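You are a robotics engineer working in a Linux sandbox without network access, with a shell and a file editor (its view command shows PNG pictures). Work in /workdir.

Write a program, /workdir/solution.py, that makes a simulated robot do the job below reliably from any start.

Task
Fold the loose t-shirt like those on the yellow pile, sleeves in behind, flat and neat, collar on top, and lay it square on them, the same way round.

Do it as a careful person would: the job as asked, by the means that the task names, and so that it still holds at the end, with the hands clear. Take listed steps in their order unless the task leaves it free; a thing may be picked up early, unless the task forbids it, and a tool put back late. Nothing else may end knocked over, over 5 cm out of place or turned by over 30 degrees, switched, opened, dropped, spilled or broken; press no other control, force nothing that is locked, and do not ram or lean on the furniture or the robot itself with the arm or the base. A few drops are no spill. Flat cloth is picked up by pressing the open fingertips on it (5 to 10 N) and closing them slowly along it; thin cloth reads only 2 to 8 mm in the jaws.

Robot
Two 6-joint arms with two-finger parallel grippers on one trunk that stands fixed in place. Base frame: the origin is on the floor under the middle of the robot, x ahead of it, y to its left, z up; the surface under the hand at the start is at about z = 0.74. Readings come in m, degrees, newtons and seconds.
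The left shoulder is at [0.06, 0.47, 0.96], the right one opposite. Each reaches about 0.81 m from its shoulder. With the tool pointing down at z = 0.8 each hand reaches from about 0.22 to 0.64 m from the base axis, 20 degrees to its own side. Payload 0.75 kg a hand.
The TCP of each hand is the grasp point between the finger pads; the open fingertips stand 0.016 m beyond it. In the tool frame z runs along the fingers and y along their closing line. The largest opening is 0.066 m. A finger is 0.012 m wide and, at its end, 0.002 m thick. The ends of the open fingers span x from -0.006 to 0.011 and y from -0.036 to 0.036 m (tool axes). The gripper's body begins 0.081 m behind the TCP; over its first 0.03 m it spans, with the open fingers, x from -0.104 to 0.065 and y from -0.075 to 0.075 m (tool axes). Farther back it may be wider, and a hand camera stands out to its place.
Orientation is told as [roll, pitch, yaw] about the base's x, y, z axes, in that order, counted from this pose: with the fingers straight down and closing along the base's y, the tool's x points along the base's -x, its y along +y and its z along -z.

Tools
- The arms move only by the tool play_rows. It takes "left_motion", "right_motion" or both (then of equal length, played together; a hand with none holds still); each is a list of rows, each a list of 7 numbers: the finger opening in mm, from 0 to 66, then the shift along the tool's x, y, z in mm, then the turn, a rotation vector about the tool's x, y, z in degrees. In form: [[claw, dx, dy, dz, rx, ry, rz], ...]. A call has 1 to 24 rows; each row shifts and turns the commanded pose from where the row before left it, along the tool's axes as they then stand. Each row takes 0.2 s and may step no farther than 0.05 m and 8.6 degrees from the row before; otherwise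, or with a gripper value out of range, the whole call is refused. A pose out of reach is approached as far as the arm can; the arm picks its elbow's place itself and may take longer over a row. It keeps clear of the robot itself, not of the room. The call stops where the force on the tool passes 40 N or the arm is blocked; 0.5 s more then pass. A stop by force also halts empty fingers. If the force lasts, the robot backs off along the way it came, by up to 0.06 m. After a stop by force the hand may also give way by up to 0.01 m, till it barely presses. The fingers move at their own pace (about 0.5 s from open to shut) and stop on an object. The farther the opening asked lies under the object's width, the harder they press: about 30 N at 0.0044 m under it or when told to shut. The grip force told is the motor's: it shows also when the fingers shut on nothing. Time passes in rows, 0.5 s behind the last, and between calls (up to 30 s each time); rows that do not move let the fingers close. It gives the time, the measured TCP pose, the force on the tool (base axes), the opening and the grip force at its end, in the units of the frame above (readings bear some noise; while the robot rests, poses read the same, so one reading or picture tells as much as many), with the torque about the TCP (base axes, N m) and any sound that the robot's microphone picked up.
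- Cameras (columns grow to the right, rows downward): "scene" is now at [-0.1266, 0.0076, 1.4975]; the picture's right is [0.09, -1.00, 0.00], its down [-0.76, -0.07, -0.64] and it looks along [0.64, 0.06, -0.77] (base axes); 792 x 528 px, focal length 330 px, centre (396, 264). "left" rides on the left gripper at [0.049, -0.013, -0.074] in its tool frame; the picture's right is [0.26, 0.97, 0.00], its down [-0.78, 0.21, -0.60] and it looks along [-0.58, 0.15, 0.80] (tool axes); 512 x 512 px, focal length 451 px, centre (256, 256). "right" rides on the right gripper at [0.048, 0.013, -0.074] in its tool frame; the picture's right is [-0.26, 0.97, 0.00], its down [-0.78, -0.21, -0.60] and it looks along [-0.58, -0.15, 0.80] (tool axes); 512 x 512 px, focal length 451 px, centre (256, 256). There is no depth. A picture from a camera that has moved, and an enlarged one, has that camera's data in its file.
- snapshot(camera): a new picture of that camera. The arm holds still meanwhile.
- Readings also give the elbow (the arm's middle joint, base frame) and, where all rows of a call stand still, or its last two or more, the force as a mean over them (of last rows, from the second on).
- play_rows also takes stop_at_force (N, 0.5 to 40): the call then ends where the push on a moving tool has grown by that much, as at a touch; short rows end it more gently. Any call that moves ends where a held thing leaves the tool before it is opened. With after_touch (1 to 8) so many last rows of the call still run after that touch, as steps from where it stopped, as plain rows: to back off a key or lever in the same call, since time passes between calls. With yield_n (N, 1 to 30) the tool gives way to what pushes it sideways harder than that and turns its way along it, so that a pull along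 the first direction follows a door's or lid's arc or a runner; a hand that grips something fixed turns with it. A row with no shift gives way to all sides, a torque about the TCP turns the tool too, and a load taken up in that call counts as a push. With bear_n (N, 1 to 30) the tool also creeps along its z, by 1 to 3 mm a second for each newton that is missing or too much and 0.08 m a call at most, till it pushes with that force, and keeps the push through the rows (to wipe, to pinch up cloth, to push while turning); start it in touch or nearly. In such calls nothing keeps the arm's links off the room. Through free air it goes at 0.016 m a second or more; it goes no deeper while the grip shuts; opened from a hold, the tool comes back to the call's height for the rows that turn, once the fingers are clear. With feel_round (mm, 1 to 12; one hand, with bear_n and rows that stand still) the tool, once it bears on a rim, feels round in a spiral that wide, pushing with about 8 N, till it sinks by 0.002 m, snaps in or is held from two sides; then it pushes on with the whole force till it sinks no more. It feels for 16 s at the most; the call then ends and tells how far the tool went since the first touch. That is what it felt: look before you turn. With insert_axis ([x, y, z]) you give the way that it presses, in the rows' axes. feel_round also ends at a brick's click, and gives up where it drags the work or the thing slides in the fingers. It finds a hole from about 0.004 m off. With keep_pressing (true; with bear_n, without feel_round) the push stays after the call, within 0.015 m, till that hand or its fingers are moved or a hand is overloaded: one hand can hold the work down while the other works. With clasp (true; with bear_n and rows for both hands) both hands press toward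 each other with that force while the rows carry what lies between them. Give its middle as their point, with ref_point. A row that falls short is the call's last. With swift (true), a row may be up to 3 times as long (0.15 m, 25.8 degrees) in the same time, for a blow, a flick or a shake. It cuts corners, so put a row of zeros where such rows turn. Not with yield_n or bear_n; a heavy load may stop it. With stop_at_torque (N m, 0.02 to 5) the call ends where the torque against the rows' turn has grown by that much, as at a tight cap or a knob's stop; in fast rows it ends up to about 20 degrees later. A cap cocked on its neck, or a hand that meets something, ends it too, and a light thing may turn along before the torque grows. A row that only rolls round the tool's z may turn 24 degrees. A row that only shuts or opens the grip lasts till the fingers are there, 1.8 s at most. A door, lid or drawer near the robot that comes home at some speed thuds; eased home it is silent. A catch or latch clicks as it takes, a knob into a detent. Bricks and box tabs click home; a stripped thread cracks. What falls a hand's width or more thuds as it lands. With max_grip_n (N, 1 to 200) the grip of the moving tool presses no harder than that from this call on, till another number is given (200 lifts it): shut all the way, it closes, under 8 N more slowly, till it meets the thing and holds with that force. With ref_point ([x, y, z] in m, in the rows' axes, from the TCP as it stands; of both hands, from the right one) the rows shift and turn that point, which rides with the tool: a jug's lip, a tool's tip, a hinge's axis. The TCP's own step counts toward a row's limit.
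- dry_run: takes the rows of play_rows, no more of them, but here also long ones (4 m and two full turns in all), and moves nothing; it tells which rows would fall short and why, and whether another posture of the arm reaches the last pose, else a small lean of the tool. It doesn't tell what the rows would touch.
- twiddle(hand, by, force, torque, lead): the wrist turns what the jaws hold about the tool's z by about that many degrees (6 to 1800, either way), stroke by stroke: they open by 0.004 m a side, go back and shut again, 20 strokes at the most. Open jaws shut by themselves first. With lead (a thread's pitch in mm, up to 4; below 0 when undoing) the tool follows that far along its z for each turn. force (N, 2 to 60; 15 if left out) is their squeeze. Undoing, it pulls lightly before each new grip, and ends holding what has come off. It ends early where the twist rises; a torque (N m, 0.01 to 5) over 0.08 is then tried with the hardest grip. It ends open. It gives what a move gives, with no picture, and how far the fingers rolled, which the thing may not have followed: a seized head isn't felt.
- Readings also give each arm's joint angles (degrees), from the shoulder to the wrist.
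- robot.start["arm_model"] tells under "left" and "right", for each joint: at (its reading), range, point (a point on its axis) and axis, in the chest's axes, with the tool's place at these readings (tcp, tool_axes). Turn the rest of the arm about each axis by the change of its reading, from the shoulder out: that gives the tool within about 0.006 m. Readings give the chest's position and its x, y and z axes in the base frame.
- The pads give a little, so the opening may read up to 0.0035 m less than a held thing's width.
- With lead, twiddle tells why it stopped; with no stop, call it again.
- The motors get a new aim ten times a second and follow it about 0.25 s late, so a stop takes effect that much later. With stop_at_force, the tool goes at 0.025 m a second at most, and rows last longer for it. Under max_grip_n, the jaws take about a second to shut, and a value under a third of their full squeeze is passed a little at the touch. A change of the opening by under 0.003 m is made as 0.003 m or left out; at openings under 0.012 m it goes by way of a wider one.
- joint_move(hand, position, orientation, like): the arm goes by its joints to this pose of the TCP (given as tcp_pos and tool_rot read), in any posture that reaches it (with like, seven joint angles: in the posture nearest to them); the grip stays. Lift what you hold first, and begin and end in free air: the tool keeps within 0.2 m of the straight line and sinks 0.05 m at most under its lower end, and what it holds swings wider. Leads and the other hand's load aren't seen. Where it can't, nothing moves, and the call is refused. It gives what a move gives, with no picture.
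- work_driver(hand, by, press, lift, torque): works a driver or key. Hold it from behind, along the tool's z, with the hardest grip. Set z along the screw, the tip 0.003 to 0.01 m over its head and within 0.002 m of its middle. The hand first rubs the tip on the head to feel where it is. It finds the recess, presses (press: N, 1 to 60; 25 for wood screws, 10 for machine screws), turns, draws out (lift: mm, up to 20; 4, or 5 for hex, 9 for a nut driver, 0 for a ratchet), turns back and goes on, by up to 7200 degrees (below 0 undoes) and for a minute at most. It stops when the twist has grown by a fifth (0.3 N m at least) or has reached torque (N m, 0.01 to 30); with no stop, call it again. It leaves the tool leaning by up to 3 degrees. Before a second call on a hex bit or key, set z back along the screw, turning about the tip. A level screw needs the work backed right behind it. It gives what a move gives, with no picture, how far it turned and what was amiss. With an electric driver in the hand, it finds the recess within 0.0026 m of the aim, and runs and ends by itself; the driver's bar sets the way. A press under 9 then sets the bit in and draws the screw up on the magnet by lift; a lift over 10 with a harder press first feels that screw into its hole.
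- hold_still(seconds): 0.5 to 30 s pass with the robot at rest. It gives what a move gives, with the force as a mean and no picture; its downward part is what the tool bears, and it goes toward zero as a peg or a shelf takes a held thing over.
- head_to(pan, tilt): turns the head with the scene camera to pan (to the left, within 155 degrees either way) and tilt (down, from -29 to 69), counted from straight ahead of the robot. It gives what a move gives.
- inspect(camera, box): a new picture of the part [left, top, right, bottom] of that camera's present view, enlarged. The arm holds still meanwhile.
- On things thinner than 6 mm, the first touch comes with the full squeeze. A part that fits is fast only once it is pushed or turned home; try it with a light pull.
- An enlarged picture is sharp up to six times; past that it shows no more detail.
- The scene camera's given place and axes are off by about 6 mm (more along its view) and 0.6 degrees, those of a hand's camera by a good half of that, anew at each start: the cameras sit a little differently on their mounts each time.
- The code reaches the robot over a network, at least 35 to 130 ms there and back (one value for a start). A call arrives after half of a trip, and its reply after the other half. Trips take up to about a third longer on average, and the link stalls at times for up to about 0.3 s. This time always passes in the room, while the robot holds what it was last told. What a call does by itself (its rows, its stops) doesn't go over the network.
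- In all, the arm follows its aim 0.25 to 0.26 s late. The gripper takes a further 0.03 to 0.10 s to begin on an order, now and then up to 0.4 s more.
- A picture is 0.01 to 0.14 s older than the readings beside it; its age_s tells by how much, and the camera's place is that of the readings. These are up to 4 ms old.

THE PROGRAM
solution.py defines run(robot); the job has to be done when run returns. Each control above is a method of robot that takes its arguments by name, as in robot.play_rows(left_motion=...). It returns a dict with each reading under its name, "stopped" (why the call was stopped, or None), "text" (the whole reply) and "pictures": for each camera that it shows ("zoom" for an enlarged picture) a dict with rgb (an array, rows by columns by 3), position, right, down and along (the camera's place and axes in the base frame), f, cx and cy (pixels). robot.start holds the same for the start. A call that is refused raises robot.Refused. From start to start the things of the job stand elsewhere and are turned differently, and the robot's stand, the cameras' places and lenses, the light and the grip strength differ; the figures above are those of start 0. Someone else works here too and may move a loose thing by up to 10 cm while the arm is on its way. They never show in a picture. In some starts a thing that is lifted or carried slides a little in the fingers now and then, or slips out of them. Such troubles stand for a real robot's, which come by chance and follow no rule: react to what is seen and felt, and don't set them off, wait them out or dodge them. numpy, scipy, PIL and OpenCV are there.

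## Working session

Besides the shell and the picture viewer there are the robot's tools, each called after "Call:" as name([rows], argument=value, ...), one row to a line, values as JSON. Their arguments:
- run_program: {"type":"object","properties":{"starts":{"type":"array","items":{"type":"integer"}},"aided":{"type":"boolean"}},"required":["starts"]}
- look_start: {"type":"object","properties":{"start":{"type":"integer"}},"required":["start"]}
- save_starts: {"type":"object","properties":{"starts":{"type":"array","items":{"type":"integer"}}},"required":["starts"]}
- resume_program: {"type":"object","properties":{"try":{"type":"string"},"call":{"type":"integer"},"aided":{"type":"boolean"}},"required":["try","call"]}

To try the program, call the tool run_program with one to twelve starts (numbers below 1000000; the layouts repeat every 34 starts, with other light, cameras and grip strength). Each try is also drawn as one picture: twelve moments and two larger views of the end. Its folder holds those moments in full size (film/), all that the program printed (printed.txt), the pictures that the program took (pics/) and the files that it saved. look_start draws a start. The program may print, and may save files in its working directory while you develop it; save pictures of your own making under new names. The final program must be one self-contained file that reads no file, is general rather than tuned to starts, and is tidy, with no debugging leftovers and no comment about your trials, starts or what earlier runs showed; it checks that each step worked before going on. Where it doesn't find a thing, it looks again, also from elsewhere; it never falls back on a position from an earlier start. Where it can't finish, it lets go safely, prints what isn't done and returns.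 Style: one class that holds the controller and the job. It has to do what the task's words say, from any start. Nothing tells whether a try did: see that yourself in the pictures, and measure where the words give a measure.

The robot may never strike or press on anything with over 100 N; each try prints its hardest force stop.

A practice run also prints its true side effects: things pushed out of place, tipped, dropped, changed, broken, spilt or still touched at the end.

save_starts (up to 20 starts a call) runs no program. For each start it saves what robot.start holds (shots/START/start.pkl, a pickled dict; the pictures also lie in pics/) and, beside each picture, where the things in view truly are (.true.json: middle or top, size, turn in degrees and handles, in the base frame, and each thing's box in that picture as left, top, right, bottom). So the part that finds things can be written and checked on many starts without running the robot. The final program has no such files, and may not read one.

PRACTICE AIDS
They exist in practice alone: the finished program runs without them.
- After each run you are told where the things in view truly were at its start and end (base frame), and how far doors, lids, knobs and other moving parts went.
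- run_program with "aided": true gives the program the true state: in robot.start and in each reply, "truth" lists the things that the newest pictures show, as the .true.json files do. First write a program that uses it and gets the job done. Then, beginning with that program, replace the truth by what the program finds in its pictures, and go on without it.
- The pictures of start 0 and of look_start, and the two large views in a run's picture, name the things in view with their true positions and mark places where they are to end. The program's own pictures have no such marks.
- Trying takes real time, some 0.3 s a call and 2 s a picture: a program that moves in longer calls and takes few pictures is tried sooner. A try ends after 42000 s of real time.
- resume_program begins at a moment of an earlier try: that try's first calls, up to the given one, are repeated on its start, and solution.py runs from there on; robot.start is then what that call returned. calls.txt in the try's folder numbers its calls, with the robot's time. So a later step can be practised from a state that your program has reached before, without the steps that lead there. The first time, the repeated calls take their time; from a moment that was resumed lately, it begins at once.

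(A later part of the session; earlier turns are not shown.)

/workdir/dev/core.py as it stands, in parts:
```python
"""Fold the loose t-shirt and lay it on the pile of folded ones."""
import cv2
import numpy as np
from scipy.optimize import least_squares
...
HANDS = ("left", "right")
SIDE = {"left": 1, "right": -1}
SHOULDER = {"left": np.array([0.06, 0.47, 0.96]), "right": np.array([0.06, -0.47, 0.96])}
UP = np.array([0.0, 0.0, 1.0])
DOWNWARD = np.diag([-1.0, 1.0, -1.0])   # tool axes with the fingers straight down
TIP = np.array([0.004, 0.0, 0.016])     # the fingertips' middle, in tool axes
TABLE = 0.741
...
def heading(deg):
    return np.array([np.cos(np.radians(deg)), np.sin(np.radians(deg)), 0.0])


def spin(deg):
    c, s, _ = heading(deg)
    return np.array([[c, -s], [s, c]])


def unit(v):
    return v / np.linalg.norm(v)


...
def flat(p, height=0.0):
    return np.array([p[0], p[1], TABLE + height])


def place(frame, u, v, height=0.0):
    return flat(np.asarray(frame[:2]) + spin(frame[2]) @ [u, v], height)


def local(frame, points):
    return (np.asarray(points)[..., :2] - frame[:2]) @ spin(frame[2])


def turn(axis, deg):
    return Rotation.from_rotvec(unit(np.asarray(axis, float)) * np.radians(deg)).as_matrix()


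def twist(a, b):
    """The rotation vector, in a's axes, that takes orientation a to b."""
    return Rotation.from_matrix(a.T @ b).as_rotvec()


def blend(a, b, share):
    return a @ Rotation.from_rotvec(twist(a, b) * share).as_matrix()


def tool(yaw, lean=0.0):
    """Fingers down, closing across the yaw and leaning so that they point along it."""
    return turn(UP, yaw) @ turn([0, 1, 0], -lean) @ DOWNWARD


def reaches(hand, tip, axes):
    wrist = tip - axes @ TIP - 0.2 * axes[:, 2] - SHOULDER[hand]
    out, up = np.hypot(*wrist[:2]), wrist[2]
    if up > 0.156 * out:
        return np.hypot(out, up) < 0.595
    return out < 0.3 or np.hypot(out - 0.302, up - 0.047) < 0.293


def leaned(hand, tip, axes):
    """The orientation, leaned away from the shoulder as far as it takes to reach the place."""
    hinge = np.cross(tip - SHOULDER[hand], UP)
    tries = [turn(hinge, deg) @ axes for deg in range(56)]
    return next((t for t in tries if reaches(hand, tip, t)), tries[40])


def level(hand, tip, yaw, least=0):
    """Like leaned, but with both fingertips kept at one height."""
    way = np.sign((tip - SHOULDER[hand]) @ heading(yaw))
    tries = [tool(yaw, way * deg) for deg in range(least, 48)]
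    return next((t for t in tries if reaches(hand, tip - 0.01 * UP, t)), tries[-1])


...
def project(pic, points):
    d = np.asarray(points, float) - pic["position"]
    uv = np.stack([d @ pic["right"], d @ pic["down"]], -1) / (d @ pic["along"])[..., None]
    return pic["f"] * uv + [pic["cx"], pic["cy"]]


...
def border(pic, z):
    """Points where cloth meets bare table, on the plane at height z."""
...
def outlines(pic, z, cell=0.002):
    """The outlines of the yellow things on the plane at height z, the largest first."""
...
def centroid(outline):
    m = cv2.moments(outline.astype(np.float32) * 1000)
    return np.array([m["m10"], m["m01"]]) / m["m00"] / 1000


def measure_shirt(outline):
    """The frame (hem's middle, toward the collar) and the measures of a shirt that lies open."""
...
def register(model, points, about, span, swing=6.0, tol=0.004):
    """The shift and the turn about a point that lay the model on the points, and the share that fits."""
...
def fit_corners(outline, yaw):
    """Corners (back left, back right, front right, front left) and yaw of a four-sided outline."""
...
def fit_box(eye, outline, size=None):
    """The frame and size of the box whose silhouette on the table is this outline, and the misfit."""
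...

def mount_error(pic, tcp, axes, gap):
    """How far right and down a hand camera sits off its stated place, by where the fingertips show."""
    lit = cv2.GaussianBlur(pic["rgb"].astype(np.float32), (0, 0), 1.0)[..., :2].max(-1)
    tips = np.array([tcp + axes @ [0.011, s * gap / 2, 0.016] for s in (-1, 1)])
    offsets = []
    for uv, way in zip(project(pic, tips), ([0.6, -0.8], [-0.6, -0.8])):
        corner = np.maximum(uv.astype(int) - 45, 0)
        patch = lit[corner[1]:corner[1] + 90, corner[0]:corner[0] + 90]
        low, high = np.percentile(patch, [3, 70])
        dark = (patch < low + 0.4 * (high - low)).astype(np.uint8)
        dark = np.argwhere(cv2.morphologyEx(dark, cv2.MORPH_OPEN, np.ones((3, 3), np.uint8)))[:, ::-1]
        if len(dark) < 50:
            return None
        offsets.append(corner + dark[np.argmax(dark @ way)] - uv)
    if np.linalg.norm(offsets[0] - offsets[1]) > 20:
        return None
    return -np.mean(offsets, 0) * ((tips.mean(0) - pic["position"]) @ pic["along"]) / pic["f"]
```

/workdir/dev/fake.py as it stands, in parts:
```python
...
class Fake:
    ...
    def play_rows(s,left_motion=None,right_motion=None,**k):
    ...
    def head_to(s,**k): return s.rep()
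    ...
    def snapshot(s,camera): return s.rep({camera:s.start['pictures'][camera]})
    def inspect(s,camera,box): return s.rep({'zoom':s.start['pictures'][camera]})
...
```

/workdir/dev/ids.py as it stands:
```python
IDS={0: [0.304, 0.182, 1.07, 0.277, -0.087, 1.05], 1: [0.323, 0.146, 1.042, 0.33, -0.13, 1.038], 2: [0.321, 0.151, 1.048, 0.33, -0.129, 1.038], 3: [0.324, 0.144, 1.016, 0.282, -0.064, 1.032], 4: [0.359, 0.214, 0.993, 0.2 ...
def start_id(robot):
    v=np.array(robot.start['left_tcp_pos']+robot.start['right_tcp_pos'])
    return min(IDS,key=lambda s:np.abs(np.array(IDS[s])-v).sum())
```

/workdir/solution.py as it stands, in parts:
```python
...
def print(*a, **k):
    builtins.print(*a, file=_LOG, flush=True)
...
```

View /workdir/view/a.png

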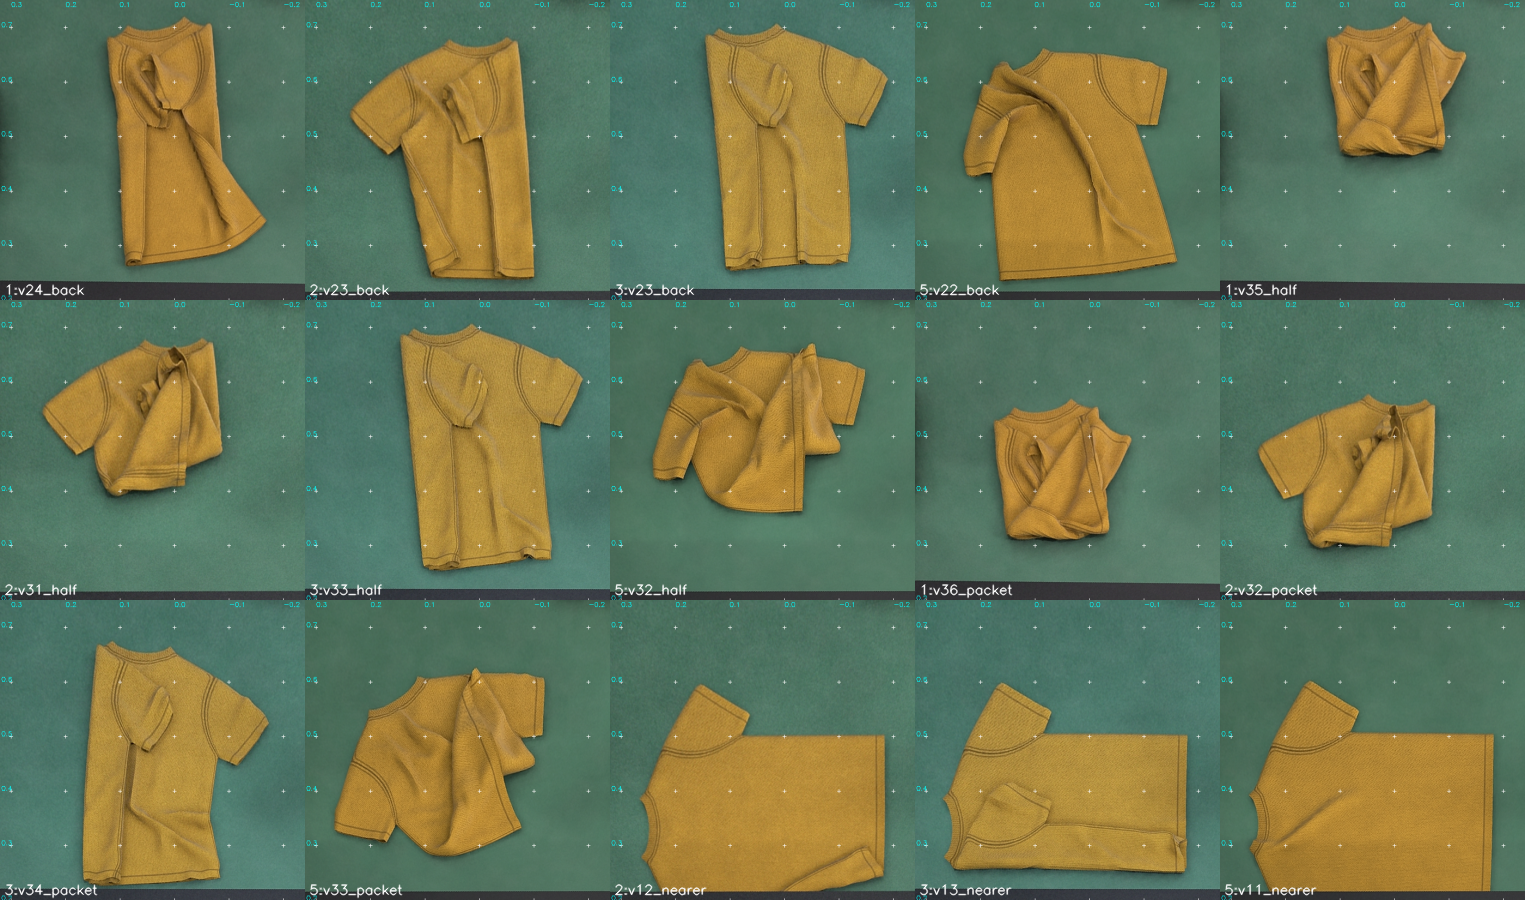

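```bash
cd /workdir/dev; python3 - <<'E'
s=open('core.py').read()
i=s.index('def mount_error')
s=s[:i]+'''def mount_error(pic, tip, axes, gap):
    """How far right and down a hand camera sits off its stated place, by where the fingertips show."""
    r, g, b = cv2.split(cv2.GaussianBlur(pic["rgb"].astype(np.float32), (0, 0), 1.2))
    tint = np.maximum(r, g) - np.minimum(r, b)
    corners = np.array([tip + axes @ [0.007, s * gap / 2, 0.0] for s in (-1, 1)])
    offsets = []
    for uv, way in zip(project(pic, corners), ([0.6, -0.8], [-0.6, -0.8])):
        left, top = np.maximum(uv.astype(int) - 45, 0)
        patch = tint[top:top + 90, left:left + 90]
        low, middle, high = np.percentile(patch, [2, 45, 80])
        finger = (patch < low + 0.4 * (high - low)).astype(np.uint8)
        finger = np.argwhere(cv2.morphologyEx(finger, cv2.MORPH_OPEN, np.ones((3, 3), np.uint8)))[:, ::-1]
        if len(finger) < 50 or middle < low + 0.6 * (high - low):
            return None
        offsets.append(finger[np.argmax(finger @ way)] + [left, top] - uv)
    if np.linalg.norm(offsets[0] - offsets[1]) > 20:
        return None
    return -np.mean(offsets, 0) * ((tip - pic["position"]) @ pic["along"]) / pic["f"]
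'''
s=s.replace('''    return next((t for t in tries if reaches(hand, tip, t)), tries[40])''','''    return next((t for t in tries if reaches(hand, tip, t)), tries[40])''')
s=s.replace('''    return next((t for t in tries if reaches(hand, tip - 0.01 * UP, t)), tries[-1])''','''    return next((t for t in tries if reaches(hand, tip + 0.005 * UP, t)), tries[-1])''')
s=s.replace('''    tries = [turn(hinge, deg) @ axes for deg in range(56)]
    return next((t for t in tries if reaches(hand, tip, t)), tries[40])''','''    tries = (turn(hinge, deg) @ axes for deg in range(56))
    return next((t for t in tries if reaches(hand, tip, t)), turn(hinge, 40) @ axes)''')
s=s.replace('import cv2\n','from dataclasses import dataclass\n\nimport cv2\n',1)
open('core.py','w').write(s)
E
cat > job.py <<'E'


class Unfinished(Exception):
    """A step could not be done."""


@dataclass
class Bite:
    """A pinch at the cloth's edge: one finger on the cloth, the other on the table beside it."""
    edge: np.ndarray        # the point of the outline that is taken
    out: float              # heading from the cloth over that point
    yaw: float              # of the tool
    lean: int = 0
    depth: float = 0.030    # of the inner finger inside the edge
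    width: float = 0.038    # of the opening
    top: float = 0.0        # height of the cloth's layers
    shift: np.ndarray = None

    @property
    def inner(self):
        return self.edge - self.depth * heading(self.out)

    @property
    def middle(self):
        return self.inner + self.width / 2 * heading(self.out)


class ShirtFolder:
    PARK = {"left": (np.array([0.28, 0.49, 1.045]), tool(-30), 38),
            "right": (np.array([0.30, -0.30, 1.035]), tool(30), 38)}
    FOLD = 0.094
    PRESS = 0.010
    SPREAD = 0.004
    DROP = 0.018
    BRUSH = 0.008
    SIDE_BITE = (0.030, 0.038)
    HEM_BITE = (0.030, 0.038)
    HEM_TURN = 70
    HEM_TO = 0.435
    CARRY = ("u", 0.030, 0.038)
    PILE_HEIGHT = 0.063

    def __init__(self, robot):
        self.robot = robot
        self.reading = robot.start
        self.goal = {hand: (*self.pose(hand), 1000 * min(self.gap(hand), 0.066)) for hand in HANDS}
        self.mounts = {hand: [] for hand in HANDS}
        self.offset = {hand: np.zeros(3) for hand in HANDS}
        self.box = None

    def note(self, *words):
        pass

    # Arms

    def pose(self, hand):
        """The place of the fingertips' middle and the tool's axes, as read."""
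        axes = Rotation.from_euler("xyz", self.reading[f"{hand}_tool_rot"], degrees=True).as_matrix() @ DOWNWARD
        return self.reading[f"{hand}_tcp_pos"] + axes @ TIP, axes

    def gap(self, hand):
        return self.reading[f"{hand}_finger_gap"]

    def move(self, stations, step=0.046):
        """Go through stations of {hand: (tip, axes, opening in mm)}; False if the robot stopped early."""
        path, last = [], self.goal
        for station in stations:
            station = {hand: (tip, leaned(hand, tip, axes), gap) for hand, (tip, axes, gap) in station.items()}
            count = max(max(np.linalg.norm(tip - last[hand][0]) / step,
                            np.degrees(np.linalg.norm(twist(last[hand][1], axes))) / 8.5)
                        for hand, (tip, axes, _) in station.items())
            for share in np.linspace(0, 1, int(count) + 2)[1:]:
                path.append({hand: (last[hand][0] + share * (tip - last[hand][0]), blend(last[hand][1], axes, share),
                                    last[hand][2] + share * (gap - last[hand][2]))
                             for hand, (tip, axes, gap) in station.items()})
            last = station
        return all(self.play(path[i:i + 24]) for i in range(0, len(path), 24))

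    def play(self, path):
        motions = {}
        for hand in path[0]:
            rows = motions[f"{hand}_motion"] = []
            for tip, axes, gap in (row[hand] for row in path):
                old_tip, old_axes, _ = self.goal[hand]
                shift = old_axes.T @ (tip - axes @ TIP - old_tip) + TIP
                rows.append(np.r_[np.clip(gap, 0, 66), 1000 * shift, np.degrees(twist(old_axes, axes))].tolist())
                self.goal[hand] = tip, axes, gap
        self.reading = self.robot.play_rows(**motions)
        stopped = self.reading["stopped"] or "now the measured" in self.reading["text"]
        if stopped:
            for hand in path[0]:
                self.goal[hand] = *self.pose(hand), self.goal[hand][2]
        return not stopped

    def park(self):
        self.move([self.PARK])
        if any(np.linalg.norm(self.pose(hand)[0] - self.goal[hand][0]) > 0.02 for hand in HANDS):
            self.goal = {hand: (*self.pose(hand), self.goal[hand][2]) for hand in HANDS}
            self.move([self.PARK])

    # Eyes

    def table_picture(self, name):
        if self.box is None:
            self.robot.head_to(pan=15, tilt=50)
            pic = self.robot.snapshot(camera="scene")["pictures"]["scene"]
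            uv = project(pic, [flat((x, y)) for x in (0.2, 0.8) for y in (-0.34, 0.62)])
            size = np.array(pic["rgb"].shape[1::-1]) - 1
            self.box = np.clip([uv.min(0), uv.max(0)], 0, size).astype(int).ravel().tolist()
        return self.robot.inspect(camera="scene", box=self.box)["pictures"]["zoom"]

    def hand_picture(self, hand, name):
        pic = dict(self.robot.snapshot(camera=hand)["pictures"][hand])
        error = mount_error(pic, *self.pose(hand), self.gap(hand)) if self.gap(hand) > 0.02 else None
        if error is not None:
            self.mounts[hand].append(error)
        if self.mounts[hand]:
            right, down = np.median(self.mounts[hand], 0)
            pic["position"] = pic["position"] + right * pic["right"] + down * pic["down"]
        return pic

    def look(self, name, near, height=0.003):
        """Clear the view and take the outline of the cloth that lies nearest to a place."""
        self.park()
        self.pic = self.table_picture(name)
        found = outlines(self.pic, TABLE + height)
        if not found:
            raise Unfinished("the shirt is not in sight")
        self.outline = min(found, key=lambda c: np.linalg.norm(centroid(c) - near[:2]))

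    def find_pile(self, near, size=None):
        outline = min(outlines(self.pic, TABLE), key=lambda c: np.linalg.norm(centroid(c) - near[:2]))
        frame, size, misfit = fit_box(self.pic["position"], outline, size)
        frame[2] = near[2] + (frame[2] - near[2] + 45) % 90 - 45
        self.note("pile", frame, size, misfit)
        return frame, size

    def track(self, frame, keep):
        """The shirt's frame anew, from the part of its outline that is not folded."""
        model = self.shirt["outline"][keep(self.shirt["outline"])]
        points = frame[:2] + model @ spin(frame[2]).T
        about = points.mean(0)
        shift, angle, share = register(self.outline, points[::4], about, 0.04, 12)
        self.note("track", shift, angle, share)
        return np.r_[(frame[:2] - about - shift) @ spin(angle) + about, frame[2] - angle]

    def aim(self, hand, bite, span, z, name):
        """Set the bite by where the hand's own camera sees the cloth's edge."""
        points = border(self.hand_picture(hand, name), z) - bite.shift[:2]
        points = points[np.linalg.norm(points - bite.edge[:2], axis=1) < 0.065]
        if len(points) < 25:
            self.note("no border", hand)
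            return False
        shift, angle, share = register(self.outline, points, bite.edge[:2], span)
        self.note("aim", hand, len(points), 1000 * shift, 1000 * (bite.shift[:2] + shift), angle, round(share, 2))
        if share > 0.6:
            bite.shift = bite.shift + np.r_[shift, 0]
        return share > 0.6

    # Handling cloth

    def slide(self, frame, goal, spots, top=0.0, via=None):
        """Press on the cloth at spots {hand: (u, v, tool's yaw midway)} and take its frame to the goal."""
        centre = np.mean([spot[:2] for spot in spots.values()], 0)
        start, end = place(frame, *centre), place(goal, *centre)
        via = (start + end) / 2 if via is None else flat(via)

        def station(share, height):
            at = (1 - share) ** 2 * start + 2 * share * (1 - share) * via + share ** 2 * end
            now = np.r_[at[:2], frame[2] + share * (goal[2] - frame[2])]
            poses = {}
            for hand, (u, v, yaw) in spots.items():
                arm = np.array([u, v]) - centre
                arm += unit(arm) * self.SPREAD * min(1, 3 * share)
                poses[hand] = place(now, *arm, height), tool(yaw + (share - 0.5) * (goal[2] - frame[2])), 30
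            return poses

        way = max(np.linalg.norm(place(goal, u, v) - place(frame, u, v)) for u, v, _ in spots.values())
        shares = np.linspace(0, 1, int(max(way / 0.022, abs(goal[2] - frame[2]) / 6, 3)) + 2)
        self.move([station(0, top + 0.06), station(0, top + 0.02)])
        for hand in spots:
            if not self.mounts[hand]:
                self.hand_picture(hand, "mount")
        self.move([station(0, top + 0.004), station(0, -0.008)] + [station(share, -0.008) for share in shares]
                  + [station(1, height) for height in (-0.008, top + 0.02, top + 0.06)])

    def pinch(self, bites):
        """Take the cloth with both hands; a hand that shuts on nothing tries again."""
        axes = {hand: level(hand, bite.middle, bite.yaw, bite.lean) for hand, bite in bites.items()}
        for hand, bite in bites.items():
            bite.shift = self.offset[hand].copy()

        def over(hands, height, low=False):
            poses = {}
            for hand in hands:
                bite = bites[hand]
                tip = bite.middle + bite.shift + (height + (0 if low else bite.top)) * UP
                if low:
                    tip -= 0.5 * self.PRESS * unit(flat(tip) - flat(SHOULDER[hand]))
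                poses[hand] = tip, axes[hand], 1000 * bite.width
            return poses

        todo = list(bites)
        self.move([over(todo, 0.075), over(todo, 0.02)])
        for attempt in range(3):
            for hand in todo:
                self.aim(hand, bites[hand], 0.028, TABLE + 0.002 + bites[hand].top / 2, "above")
                self.offset[hand] = self.offset[hand] if attempt else bites[hand].shift.copy()
            self.move([over(todo, 0.018), over(todo, 0.008)]
                      + [over(todo, height, True) for height in (0.0, -self.PRESS, -self.PRESS)])
            for hand in todo:
                bite = bites[hand]
                self.note("pressed", hand, 1000 * local(np.r_[(bite.middle + bite.shift)[:2], bite.out], self.pose(hand)[0]))
                self.hand_picture(hand, "pressed")
            count = int(max(1000 * bites[hand].width - 9 for hand in todo) / 5) + 2
            gaps = {hand: [*np.linspace(1000 * bites[hand].width, 9, count)[1:], 0] for hand in todo}
            self.play([{hand: (*self.goal[hand][:2], gaps[hand][i]) for hand in todo} for i in range(count)])
            for hand in todo:
                self.hand_picture(hand, "pinched")
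            todo = [hand for hand in todo if self.gap(hand) < 0.0008]
            if not todo:
                return
            self.move([over(todo, 0.02), over(todo, 0.02)])
        raise Unfinished("the fingers got no hold of the cloth")

    def swing(self, swings, count):
        """Carry held edges over in half circles: {hand: (travel, tool's turn, lean and height at the end)}."""
        stations = [{} for _ in range(count)]
        for hand, (travel, end, height) in swings.items():
            start, axes = flat(self.pose(hand)[0]), self.goal[hand][1]
            for station, share in zip(stations, np.linspace(0, 1, count + 1)[1:]):
                along = (share + (1 - np.cos(np.pi * share)) / 2) / 2
                up = 0.45 * np.linalg.norm(travel) * np.sin(np.pi * share) + 0.003 + share * (height - 0.003)
                station[hand] = start + along * travel + up * UP, blend(axes, end, share), 0
        return self.move(stations)

    def release(self, ahead, opening=26):
        steps = ((0, 0), (0, 0), (0.4, 0.004), (0.8, 0.016), (1, 0.04), (1, 0.08))
        self.move([{hand: (tip + share * ahead + up * UP, axes, opening) for hand, (tip, axes, _) in self.goal.items()}
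                   for share, up in steps])

    # The job

    def fold_side(self, frame, side):
        """Fold one side over with its sleeve; the shirt lies with its collar to the left."""
        yaw = frame[2]
        bites = {"left": Bite(place(frame, *(self.shirt["cuff"] * [1, side])), yaw + 76 * side, yaw - 180 - 14 * side),
                 "right": Bite(place(frame, 0, self.shirt["half"] * side), yaw + 135 * side, yaw + 45 * side)}
        ends = {"left": tool(yaw - 180 + 14 * side), "right": tool(yaw - 30 * side)}
        for bite in bites.values():
            bite.depth, bite.width = self.SIDE_BITE
        self.pinch(bites)
        swings = {}
        for hand, bite in bites.items():
            beyond = abs(local(frame, bite.inner)[1]) - self.FOLD
            swings[hand] = heading(yaw - 90 * side) * (2 * beyond - 0.004), ends[hand], self.DROP
        self.swing(swings, 14)
        self.table_picture("held")
        self.release(heading(yaw - 90 * side) * self.BRUSH)
        self.look("side", place(frame, 0.2, 0))

    def fold_sides(self):
        frame, self.shirt = measure_shirt(self.outline)
        goal = np.array([0.513, -0.19, 90])
        self.slide(frame, goal, {"left": (0.33, 0.09, -45), "right": (0.11, -0.09, 45)}, via=(0.505, -0.09))
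        self.look("turned", place(goal, 0.2, 0))
        frame = self.track(goal, lambda uv: uv[:, 0] > -1)
        self.fold_side(frame, 1)
        frame = self.track(frame, lambda uv: uv[:, 1] < -0.02)
        goal = np.array([0.335, -0.18, 90])
        self.slide(frame, goal, {"left": (0.395, 0.01, -60), "right": (0.07, 0.0, 60)}, top=0.008)
        self.look("nearer", place(goal, 0.2, 0))
        frame = self.track(goal, lambda uv: uv[:, 1] < -0.02)
        self.fold_side(frame, -1)

    def find_strip(self, yaw):
        corners, yaw = fit_corners(self.outline, yaw)
        frame = np.r_[corners[:2].mean(0), yaw]
        self.note("strip", frame, 1000 * local(frame, corners).ravel())
        return frame, corners

    def fold_hem(self):
        frame, _ = self.find_strip(90)
        goal = np.array([0.64, -0.04, 200])
        self.slide(frame, goal, {"left": (0.36, 0.0, -45), "right": (0.08, 0.0, 45)}, top=0.015, via=(0.47, -0.02))
        self.look("round", place(goal, 0.2, 0), 0.005)
        frame, corners = self.find_strip(goal[2])
        yaw = frame[2] - 180
        bites = {"left": Bite(flat(corners[1]), yaw + 45, yaw - 45, 0, *self.HEM_BITE, top=0.008),
                 "right": Bite(flat(corners[0]), yaw - 55, yaw + 35, 0, *self.HEM_BITE, top=0.008)}
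        self.pinch(bites)
        swings = {}
        for hand, bite in bites.items():
            travel = heading(frame[2]) * (self.HEM_TO - 2 * local(frame, bite.inner)[0])
            swings[hand] = travel, tool(bite.yaw - SIDE[hand] * self.HEM_TURN, 32), 0.032
        self.swing(swings, 22)
        self.table_picture("held")
        self.release(heading(frame[2]) * 0.004)
        self.look("half", place(frame, 0.33, 0), 0.015)
        return yaw

    def fetch_pile(self, pile, goal):
        """Press on the pile and draw it to where both hands reach over it."""
        def station(share, height):
            at = pile + share * (goal - pile)
            return {"left": (flat(at, self.PILE_HEIGHT + height), tool(at[2] - (pile[2] + goal[2]) / 2), 62)}

        shares = np.linspace(0, 1, int(np.linalg.norm((goal - pile)[:2]) / 0.02) + 2)
        self.move([station(0, 0.07), station(0, 0.02)])
        self.hand_picture("left", "pile")
        self.move([station(0, 0.003), station(0, -0.014)] + [station(share, -0.014) for share in shares]
                  + [station(1, height) for height in (-0.014, 0.02)])
        self.hand_picture("left", "pile")
        self.move([station(1, 0.07)])

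    def lay_on_pile(self, yaw, pile):
        """Lift the packet by its fold and lay it over the pile, which turns its front up."""
        corners, yaw = fit_corners(self.outline, yaw)
        frame = np.r_[corners[2:].mean(0), yaw]
        self.note("packet", frame, 1000 * local(frame, corners).ravel())
        length = self.shirt["length"] - self.HEM_TO / 2 - 0.008
        mode, *size = self.CARRY
        bites = {}
        for hand, corner in (("left", corners[3]), ("right", corners[2])):
            s = SIDE[hand]
            if mode == "u":
                bites[hand] = Bite(flat(corner) - 0.026 * heading(yaw + 90 * s), yaw, yaw - 90 * s, 30, *size, top=0.025)
            if mode == "d":
                bites[hand] = Bite(flat(corner) - 0.006 * heading(yaw + 45 * s), yaw + 45 * s, yaw - 45 * s, 22, *size, top=0.025)
            if mode == "v":
                bites[hand] = Bite(flat(corner) - 0.018 * heading(yaw), yaw + 90 * s, yaw, 0, *size, top=0.025)
        self.pinch(bites)
        held = {hand: local(frame, self.pose(hand)[0] - self.offset[hand]) for hand in HANDS}
        axes = {hand: self.goal[hand][1] for hand in HANDS}

        def station(at, u, height):
            return {hand: (place(at, u, held[hand][1], height) + self.offset[hand],
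                           turn(UP, at[2] - yaw) @ axes[hand], 0) for hand in HANDS}

        hang = length - 0.02
        edge, rest = 0.11, -length / 2 + 0.018
        radius = edge + 0.03 - rest - 0.045
        first = np.mean([uv[0] for uv in held.values()])
        self.move([station(frame, first - 0.03 * np.sin(np.pi * share), 0.003 + (hang + 0.04) * share)
                   for share in np.linspace(0, 1, 11)[1:]])
        self.table_picture("hang")
        beside = np.r_[place(pile, edge + 0.03, -0.21)[:2], pile[2]]
        high = self.PILE_HEIGHT + radius
        self.move([station(beside, 0, high), station(pile, edge + 0.03, high)], step=0.02)
        self.table_picture("over")
        stations = []
        for angle in np.radians(np.linspace(0, 90, 16)[1:]):
            u = edge + 0.03 * np.cos(angle) - (edge - rest) * np.sin(angle)
            stations.append(station(pile, u, self.PILE_HEIGHT + 0.028 + (radius - 0.028) * np.cos(angle)))
        self.move(stations)
        self.table_picture("laid")
        self.release(-0.008 * heading(pile[2]), 32)

    def push_pile(self, pile, home):
        """Push the pile along an arc with the left hand's fingertips, low on its right or near side."""
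        swing = np.clip(home[2] - pile[2], -45, 45)
        way = local(np.r_[pile[:2], pile[2] + swing / 2], home)
        side, reach = (90, 0.092) if way[1] > 0.6 * way[0] else (0, 0.11)
        ahead, across = way @ spin(side)
        contact = np.clip(-reach * across / ahead - 0.01 * np.radians(swing) / ahead, -0.06, 0.06)
        self.note("push", side, way, swing, contact)

        def station(share, back, height):
            angle = swing * share
            size = np.sinc(angle / 360) / np.sinc(swing / 360) * share
            at = pile[:2] + spin(pile[2] + angle / 2) @ way * size
            frame = np.r_[at, pile[2] + angle + side]
            return {"left": (place(frame, -reach - back, contact, height), tool(frame[2], 35), 62)}

        shares = np.linspace(0, 1, int(np.linalg.norm(way) / 0.018) + 2)
        self.move([station(0, 0.035, 0.2), station(0, 0.035, 0.04), station(0, 0.03, 0.012), station(0, 0.015, 0.01)]
                  + [station(share, 0, 0.01) for share in shares]
                  + [station(1, 0, 0.01), station(1, 0.035, 0.02), station(1, 0.045, 0.2)])

    def work(self):
        self.look("start", np.array([0.48, 0.0]))
        home, size = self.find_pile(np.array([0.45, 0.46, 0]))
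        self.fold_sides()
        yaw = self.fold_hem()
        self.finish(yaw, size)

    def finish(self, yaw, size):
        home, _ = self.find_pile(np.array([0.45, 0.46, 0]), size)
        packet = centroid(self.outline)
        goal = np.array([0.375, 0.19, -18])
        self.fetch_pile(home, goal)
        self.look("fetched", packet, 0.015)
        pile, _ = self.find_pile(goal, size)
        self.lay_on_pile(yaw, pile)
        for attempt in range(3):
            self.look("stack", pile)
            pile, _ = self.find_pile(pile if not attempt else home, size + [0.01, 0.01, 0.028])
            if np.linalg.norm((pile - home)[:2]) < 0.025 or attempt == 2:
                break
            self.push_pile(pile, home)
E
cat > devlog.py <<'E'


import pickle, time, traceback
np.set_printoptions(precision=3, suppress=True, linewidth=220)
_LOG = open('log.txt', 'w')
class Dev(ShirtFolder):
    k = 0; t0 = time.time()
    def note(self, *words):
        print(*[w.round(1) if isinstance(w, np.ndarray) and np.abs(w).max() > 3 and len(w) != 3 else w for w in words], file=_LOG, flush=True)
    def save(self, name, pic, reply=None):
        self.k += 1
        pickle.dump({'pic': pic, 'read': {k: v for k, v in self.reading.items() if k != 'pictures'}, 'outline': getattr(self, 'outline', None), 'truth': self.robot.truth}, open(f'v{self.k:02d}_{name}.pkl', 'wb'))
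    def table_picture(self, name='table'):
        pic = super().table_picture(name); self.save(name, pic)
        self.note(f'== v{self.k:02d} {name} call={self.robot.n} t={self.reading["time"]:.0f} real={time.time()-self.t0:.0f}')
        for t in self.robot.truth or []:
            if 'loose' in t['name']: self.note('   truth', {k: v for k, v in t.items() if k not in ('box', 'name')})
        self.note('   piles', [(t['centre'], round(t['yaw'] + 90)) for t in self.robot.truth or [] if t['name'] == 'folded t-shirt'])
        return pic
    def hand_picture(self, hand, name='hand'):
        pic = super().hand_picture(hand, name); self.save(f'{name}_{hand}', pic)
        if name == 'mount': self.note('mount', hand, 1000 * np.array(self.mounts[hand]))
        return pic
    def play(self, path, **kw):
        want = dict(path[-1]); ok = super().play(path, **kw); l = self.reading
        text = [x for x in l['text'].split('\n') if x and not x.startswith(('left_', 'right_', 'time', 'chest', 'head', 'left joints', 'right joints', 'stops so far', 'truth'))]
        self.note(f'  #{self.robot.n} n={len(path)}', *[f"{h[0]}:{self.pose(h)[0]} e={(1000*(self.pose(h)[0]-want[h][0])).round().astype(int)} F={np.round(l[h+'_wrist_force']).astype(int)} g={1000*self.gap(h):.1f}" for h in want], l['stopped'] or '', text or '')
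        return ok
class Counter:
    def __init__(s, robot): s._r = robot; s.n = 0; s.start = robot.start; s.Refused = robot.Refused; s.truth = None
    def __getattr__(s, name):
        def call(**kw):
            s.n += 1; r = getattr(s._r, name)(**kw); s.truth = r.get('truth'); return r
        return call
E
cat > e6.py <<'E'
def run(robot):
    sid = start_id(robot); job = Dev(Counter(robot))
    job.SPREAD = (0.0, 0.004, 0.008)[sid % 3]
    job.DROP, job.BRUSH = ((0.018, 0.008), (0.035, 0.008), (0.016, 0.025), (0.035, 0.025))[sid % 4]
    job.SIDE_BITE = (0.026, 0.035) if sid in (2, 5, 7, 8) else (0.030, 0.038)
    job.HEM_BITE = (0.036, 0.044) if sid % 2 else (0.030, 0.038)
    job.HEM_TURN = 70 if sid < 6 else 45
    job.CARRY = (('u', .030, .038), ('u', .042, .052), ('d', .040, .050), ('u', .036, .046), ('d', .050, .060), ('v', .034, .044))[sid % 6]
    job.note('start', sid, job.SPREAD, job.DROP, job.BRUSH, job.SIDE_BITE, job.HEM_BITE, job.HEM_TURN, job.CARRY)
    try: job.work()
    except Exception: job.note(traceback.format_exc())
E
cat core.py job.py devlog.py ids.py e6.py > ../solution.py
```

```text
(no output)
```

```bash
cd /workdir/dev; sed -i 's/isinstance(w, np.ndarray) and np.abs/isinstance(w, np.ndarray) and w.size and np.abs/' devlog.py; cat core.py job.py devlog.py ids.py e6.py > ../solution.py; python3 fake2.py 0 2 5 7; grep -v '^  #' /tmp/fk/log.txt | grep -v piles
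```

```text
  close 45 0.054 {'left': array([0.283, 0.488, 1.061]), 'right': array([ 0.303, -0.298,  1.051])}
  platform 54 0.16 {'left': array([ 0.231, -0.088,  0.789]), 'right': array([ 0.285, -0.266,  0.789])}
  platform 56 0.158 {'left': array([ 0.227, -0.089,  0.869]), 'right': array([ 0.282, -0.267,  0.869])}
  close 66 0.046 {'left': array([ 0.415, -0.045,  0.802]), 'right': array([ 0.464, -0.181,  0.802])}
  close 67 0.046 {'left': array([ 0.412, -0.041,  0.747]), 'right': array([ 0.46 , -0.184,  0.747])}
  close 70 0.052 {'left': array([ 0.412, -0.041,  0.747]), 'right': array([ 0.46 , -0.184,  0.747])}
  close 73 0.052 {'left': array([ 0.41 , -0.042,  1.004]), 'right': array([ 0.462, -0.184,  1.004])}
  close 75 0.047 {'left': array([0.532, 0.22 , 1.009]), 'right': array([0.483, 0.074, 1.008])}
  close 77 0.052 {'left': array([0.309, 0.293, 0.848]), 'right': array([0.263, 0.149, 0.848])}
  close 79 0.052 {'left': array([0.302, 0.295, 0.928]), 'right': array([0.255, 0.151, 0.928])}
0 time 132.0 calls 85
  platform 55 0.16 {'left': array([ 0.231, -0.088,  0.789]), 'right': array([ 0.285, -0.266,  0.789])}
  platform 57 0.158 {'left': array([ 0.227, -0.089,  0.869]), 'right': array([ 0.282, -0.267,  0.869])}
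  close 67 0.04 {'left': array([ 0.407, -0.039,  0.802]), 'right': array([ 0.462, -0.191,  0.802])}
  close 68 0.04 {'left': array([ 0.404, -0.035,  0.747]), 'right': array([ 0.458, -0.194,  0.747])}
  close 71 0.046 {'left': array([ 0.404, -0.035,  0.747]), 'right': array([ 0.458, -0.194,  0.747])}
  close 74 0.046 {'left': array([ 0.402, -0.036,  1.005]), 'right': array([ 0.46 , -0.193,  1.005])}
  close 76 0.037 {'left': array([0.533, 0.229, 1.01 ]), 'right': array([0.478, 0.065, 1.008])}
  close 78 0.046 {'left': array([0.31 , 0.301, 0.848]), 'right': array([0.258, 0.142, 0.848])}
  close 80 0.046 {'left': array([0.303, 0.304, 0.928]), 'right': array([0.25 , 0.143, 0.928])}
2 time 133.0 calls 86
  platform 53 0.167 {'left': array([ 0.238, -0.088,  0.789]), 'right': array([ 0.289, -0.262,  0.789])}
  platform 55 0.165 {'left': array([ 0.234, -0.089,  0.869]), 'right': array([ 0.286, -0.263,  0.869])}
5 time 133.4 calls 84
  close 46 0.059 {'left': array([0.283, 0.488, 1.061]), 'right': array([ 0.303, -0.298,  1.051])}
  platform 55 0.15 {'left': array([ 0.235, -0.088,  0.789]), 'right': array([ 0.287, -0.262,  0.789])}
  platform 57 0.149 {'left': array([ 0.232, -0.089,  0.869]), 'right': array([ 0.284, -0.264,  0.869])}
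  close 67 0.046 {'left': array([ 0.41 , -0.047,  0.802]), 'right': array([ 0.46 , -0.183,  0.802])}
  close 68 0.046 {'left': array([ 0.407, -0.043,  0.747]), 'right': array([ 0.456, -0.186,  0.747])}
  close 71 0.052 {'left': array([ 0.407, -0.043,  0.747]), 'right': array([ 0.456, -0.186,  0.747])}
  close 74 0.052 {'left': array([ 0.406, -0.043,  1.004]), 'right': array([ 0.457, -0.186,  1.004])}
  close 76 0.047 {'left': array([0.532, 0.22 , 1.009]), 'right': array([0.483, 0.074, 1.008])}
  close 78 0.052 {'left': array([0.309, 0.293, 0.848]), 'right': array([0.263, 0.149, 0.848])}
  close 80 0.052 {'left': array([0.302, 0.295, 0.928]), 'right': array([0.255, 0.151, 0.928])}
7 time 133.2 calls 86
start 7 0.004 0.035 0.025 (0.026, 0.035) (0.036, 0.044) 45 ('u', 0.042, 0.052)
== v01 start call=4 t=2 real=0
mount left []
mount right []
== v04 turned call=10 t=13 real=0
pressed left [ 3.7 -3.4]
pressed right [ 5.  -0.1]
== v09 held call=19 t=24 real=0
== v10 side call=22 t=29 real=0
mount left []
mount right []
== v13 nearer call=28 t=38 real=0
pressed left [-3.6  3.5]
pressed right [-0.9 -4.9]
== v18 held call=37 t=49 real=0
== v19 side call=40 t=54 real=0
strip [ 0.35 -0.18 90.  ] [  0.  94.  -0. -94. 440. -94. 440.  94.]
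mount left [[-23.4  -4.3]]
mount right []
== v22 round call=47 t=67 real=0
strip [  0.64  -0.04 200.  ] [  0.  94.  -0. -94. 440. -94. 440.  94.]
pressed left [1.2 4.9]
pressed right [-2.1 -4.5]
== v27 held call=56 t=80 real=1
== v28 half call=59 t=85 real=1
== v31 fetched call=66 t=96 real=1
packet [ 0.45 -0.11 20.  ] [-225.   94. -225.  -94.   -0.  -94.    0.   94.]
pressed left [-1.2  4.9]
pressed right [-4.8 -1.4]
== v36 hang call=75 t=107 real=1
== v37 over call=77 t=111 real=1
== v38 laid call=79 t=114 real=1
== v39 stack call=82 t=119 real=1
push 90 [0.134 0.255] 40.0 0.020927237620833945
== v40 stack call=86 t=133 real=1  table left [ 0.392 -0.036  0.754] 0.745
  table left [ 0.392 -0.035  0.744] 0.729
  table left [ 0.392 -0.035  0.744] 0.729
  table left [ 0.392 -0.035  0.744] 0.729
  table left [ 0.392 -0.035  0.744] 0.729
  table left [ 0.392 -0.035  0.744] 0.729
  table left [ 0.392 -0.035  0.744] 0.729
  table left [ 0.392 -0.035  0.744] 0.729
  table left [ 0.392 -0.035  0.744] 0.729
  table left [ 0.392 -0.035  0.744] 0.729
  table left [ 0.392 -0.035  0.744] 0.729
  table left [ 0.392 -0.035  0.744] 0.729
```

```bash
cd /workdir/dev; python3 - <<'E'
s=open('job.py').read()
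s=s.replace("tool(bite.yaw - SIDE[hand] * self.HEM_TURN, 32)","tool(yaw - SIDE[hand] * 135, 32)").replace("    HEM_TURN = 70\n","")
s=s.replace("[0.64, -0.04, 200]","[0.643, -0.04, 200]").replace("yaw - 90 * s, 30, *size","yaw - 90 * s, 33, *size").replace("yaw - 45 * s, 22, *size","yaw - 45 * s, 28, *size")
s=s.replace('''            if mode == "v":
                bites[hand] = Bite(flat(corner) - 0.018 * heading(yaw), yaw + 90 * s, yaw, 0, *size, top=0.025)
''','')
s=s.replace("[0.375, 0.19, -18]","[0.375, 0.2, -18]")
s=s.replace("(height + (0 if low else bite.top)) * UP","(height + bite.top * (0.15 if low else 1)) * UP")
open('job.py','w').write(s)
s=open('core.py').read()
s=s.replace("if np.linalg.norm(offsets[0] - offsets[1]) > 20:","if np.linalg.norm(offsets[0] - offsets[1]) > 20 or np.abs(offsets).max() > 43:")
open('core.py','w').write(s)
s=open('e6.py').read()
s=s.replace("    job.HEM_TURN = 70 if sid < 6 else 45\n","    job.HEM_TO = 0.435 if sid < 6 else 0.45\n").replace("job.HEM_TURN","job.HEM_TO").replace("('v', .034, .044)","('u', .052, .062)")
open('e6.py','w').write(s)
E
cat core.py job.py devlog.py ids.py e6.py > ../solution.py; python3 fake2.py 0 2 5; HOME_POSE='[.41,.45,-17.]' python3 fake2.py 1 | tail -2
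```

```text
  close 46 0.055 {'left': array([0.283, 0.488, 1.061]), 'right': array([ 0.303, -0.298,  1.051])}
  close 76 0.059 {'left': array([0.532, 0.231, 1.009]), 'right': array([0.483, 0.083, 1.007])}
0 time 132.0 calls 86
  close 67 0.06 {'left': array([ 0.405, -0.039,  0.802]), 'right': array([ 0.461, -0.193,  0.802])}
  close 68 0.06 {'left': array([ 0.403, -0.034,  0.751]), 'right': array([ 0.457, -0.195,  0.751])}
  close 76 0.057 {'left': array([0.532, 0.24 , 1.009]), 'right': array([0.477, 0.075, 1.008])}
2 time 132.6 calls 86
  close 76 0.059 {'left': array([0.532, 0.231, 1.009]), 'right': array([0.483, 0.083, 1.007])}
5 time 133.6 calls 86
```

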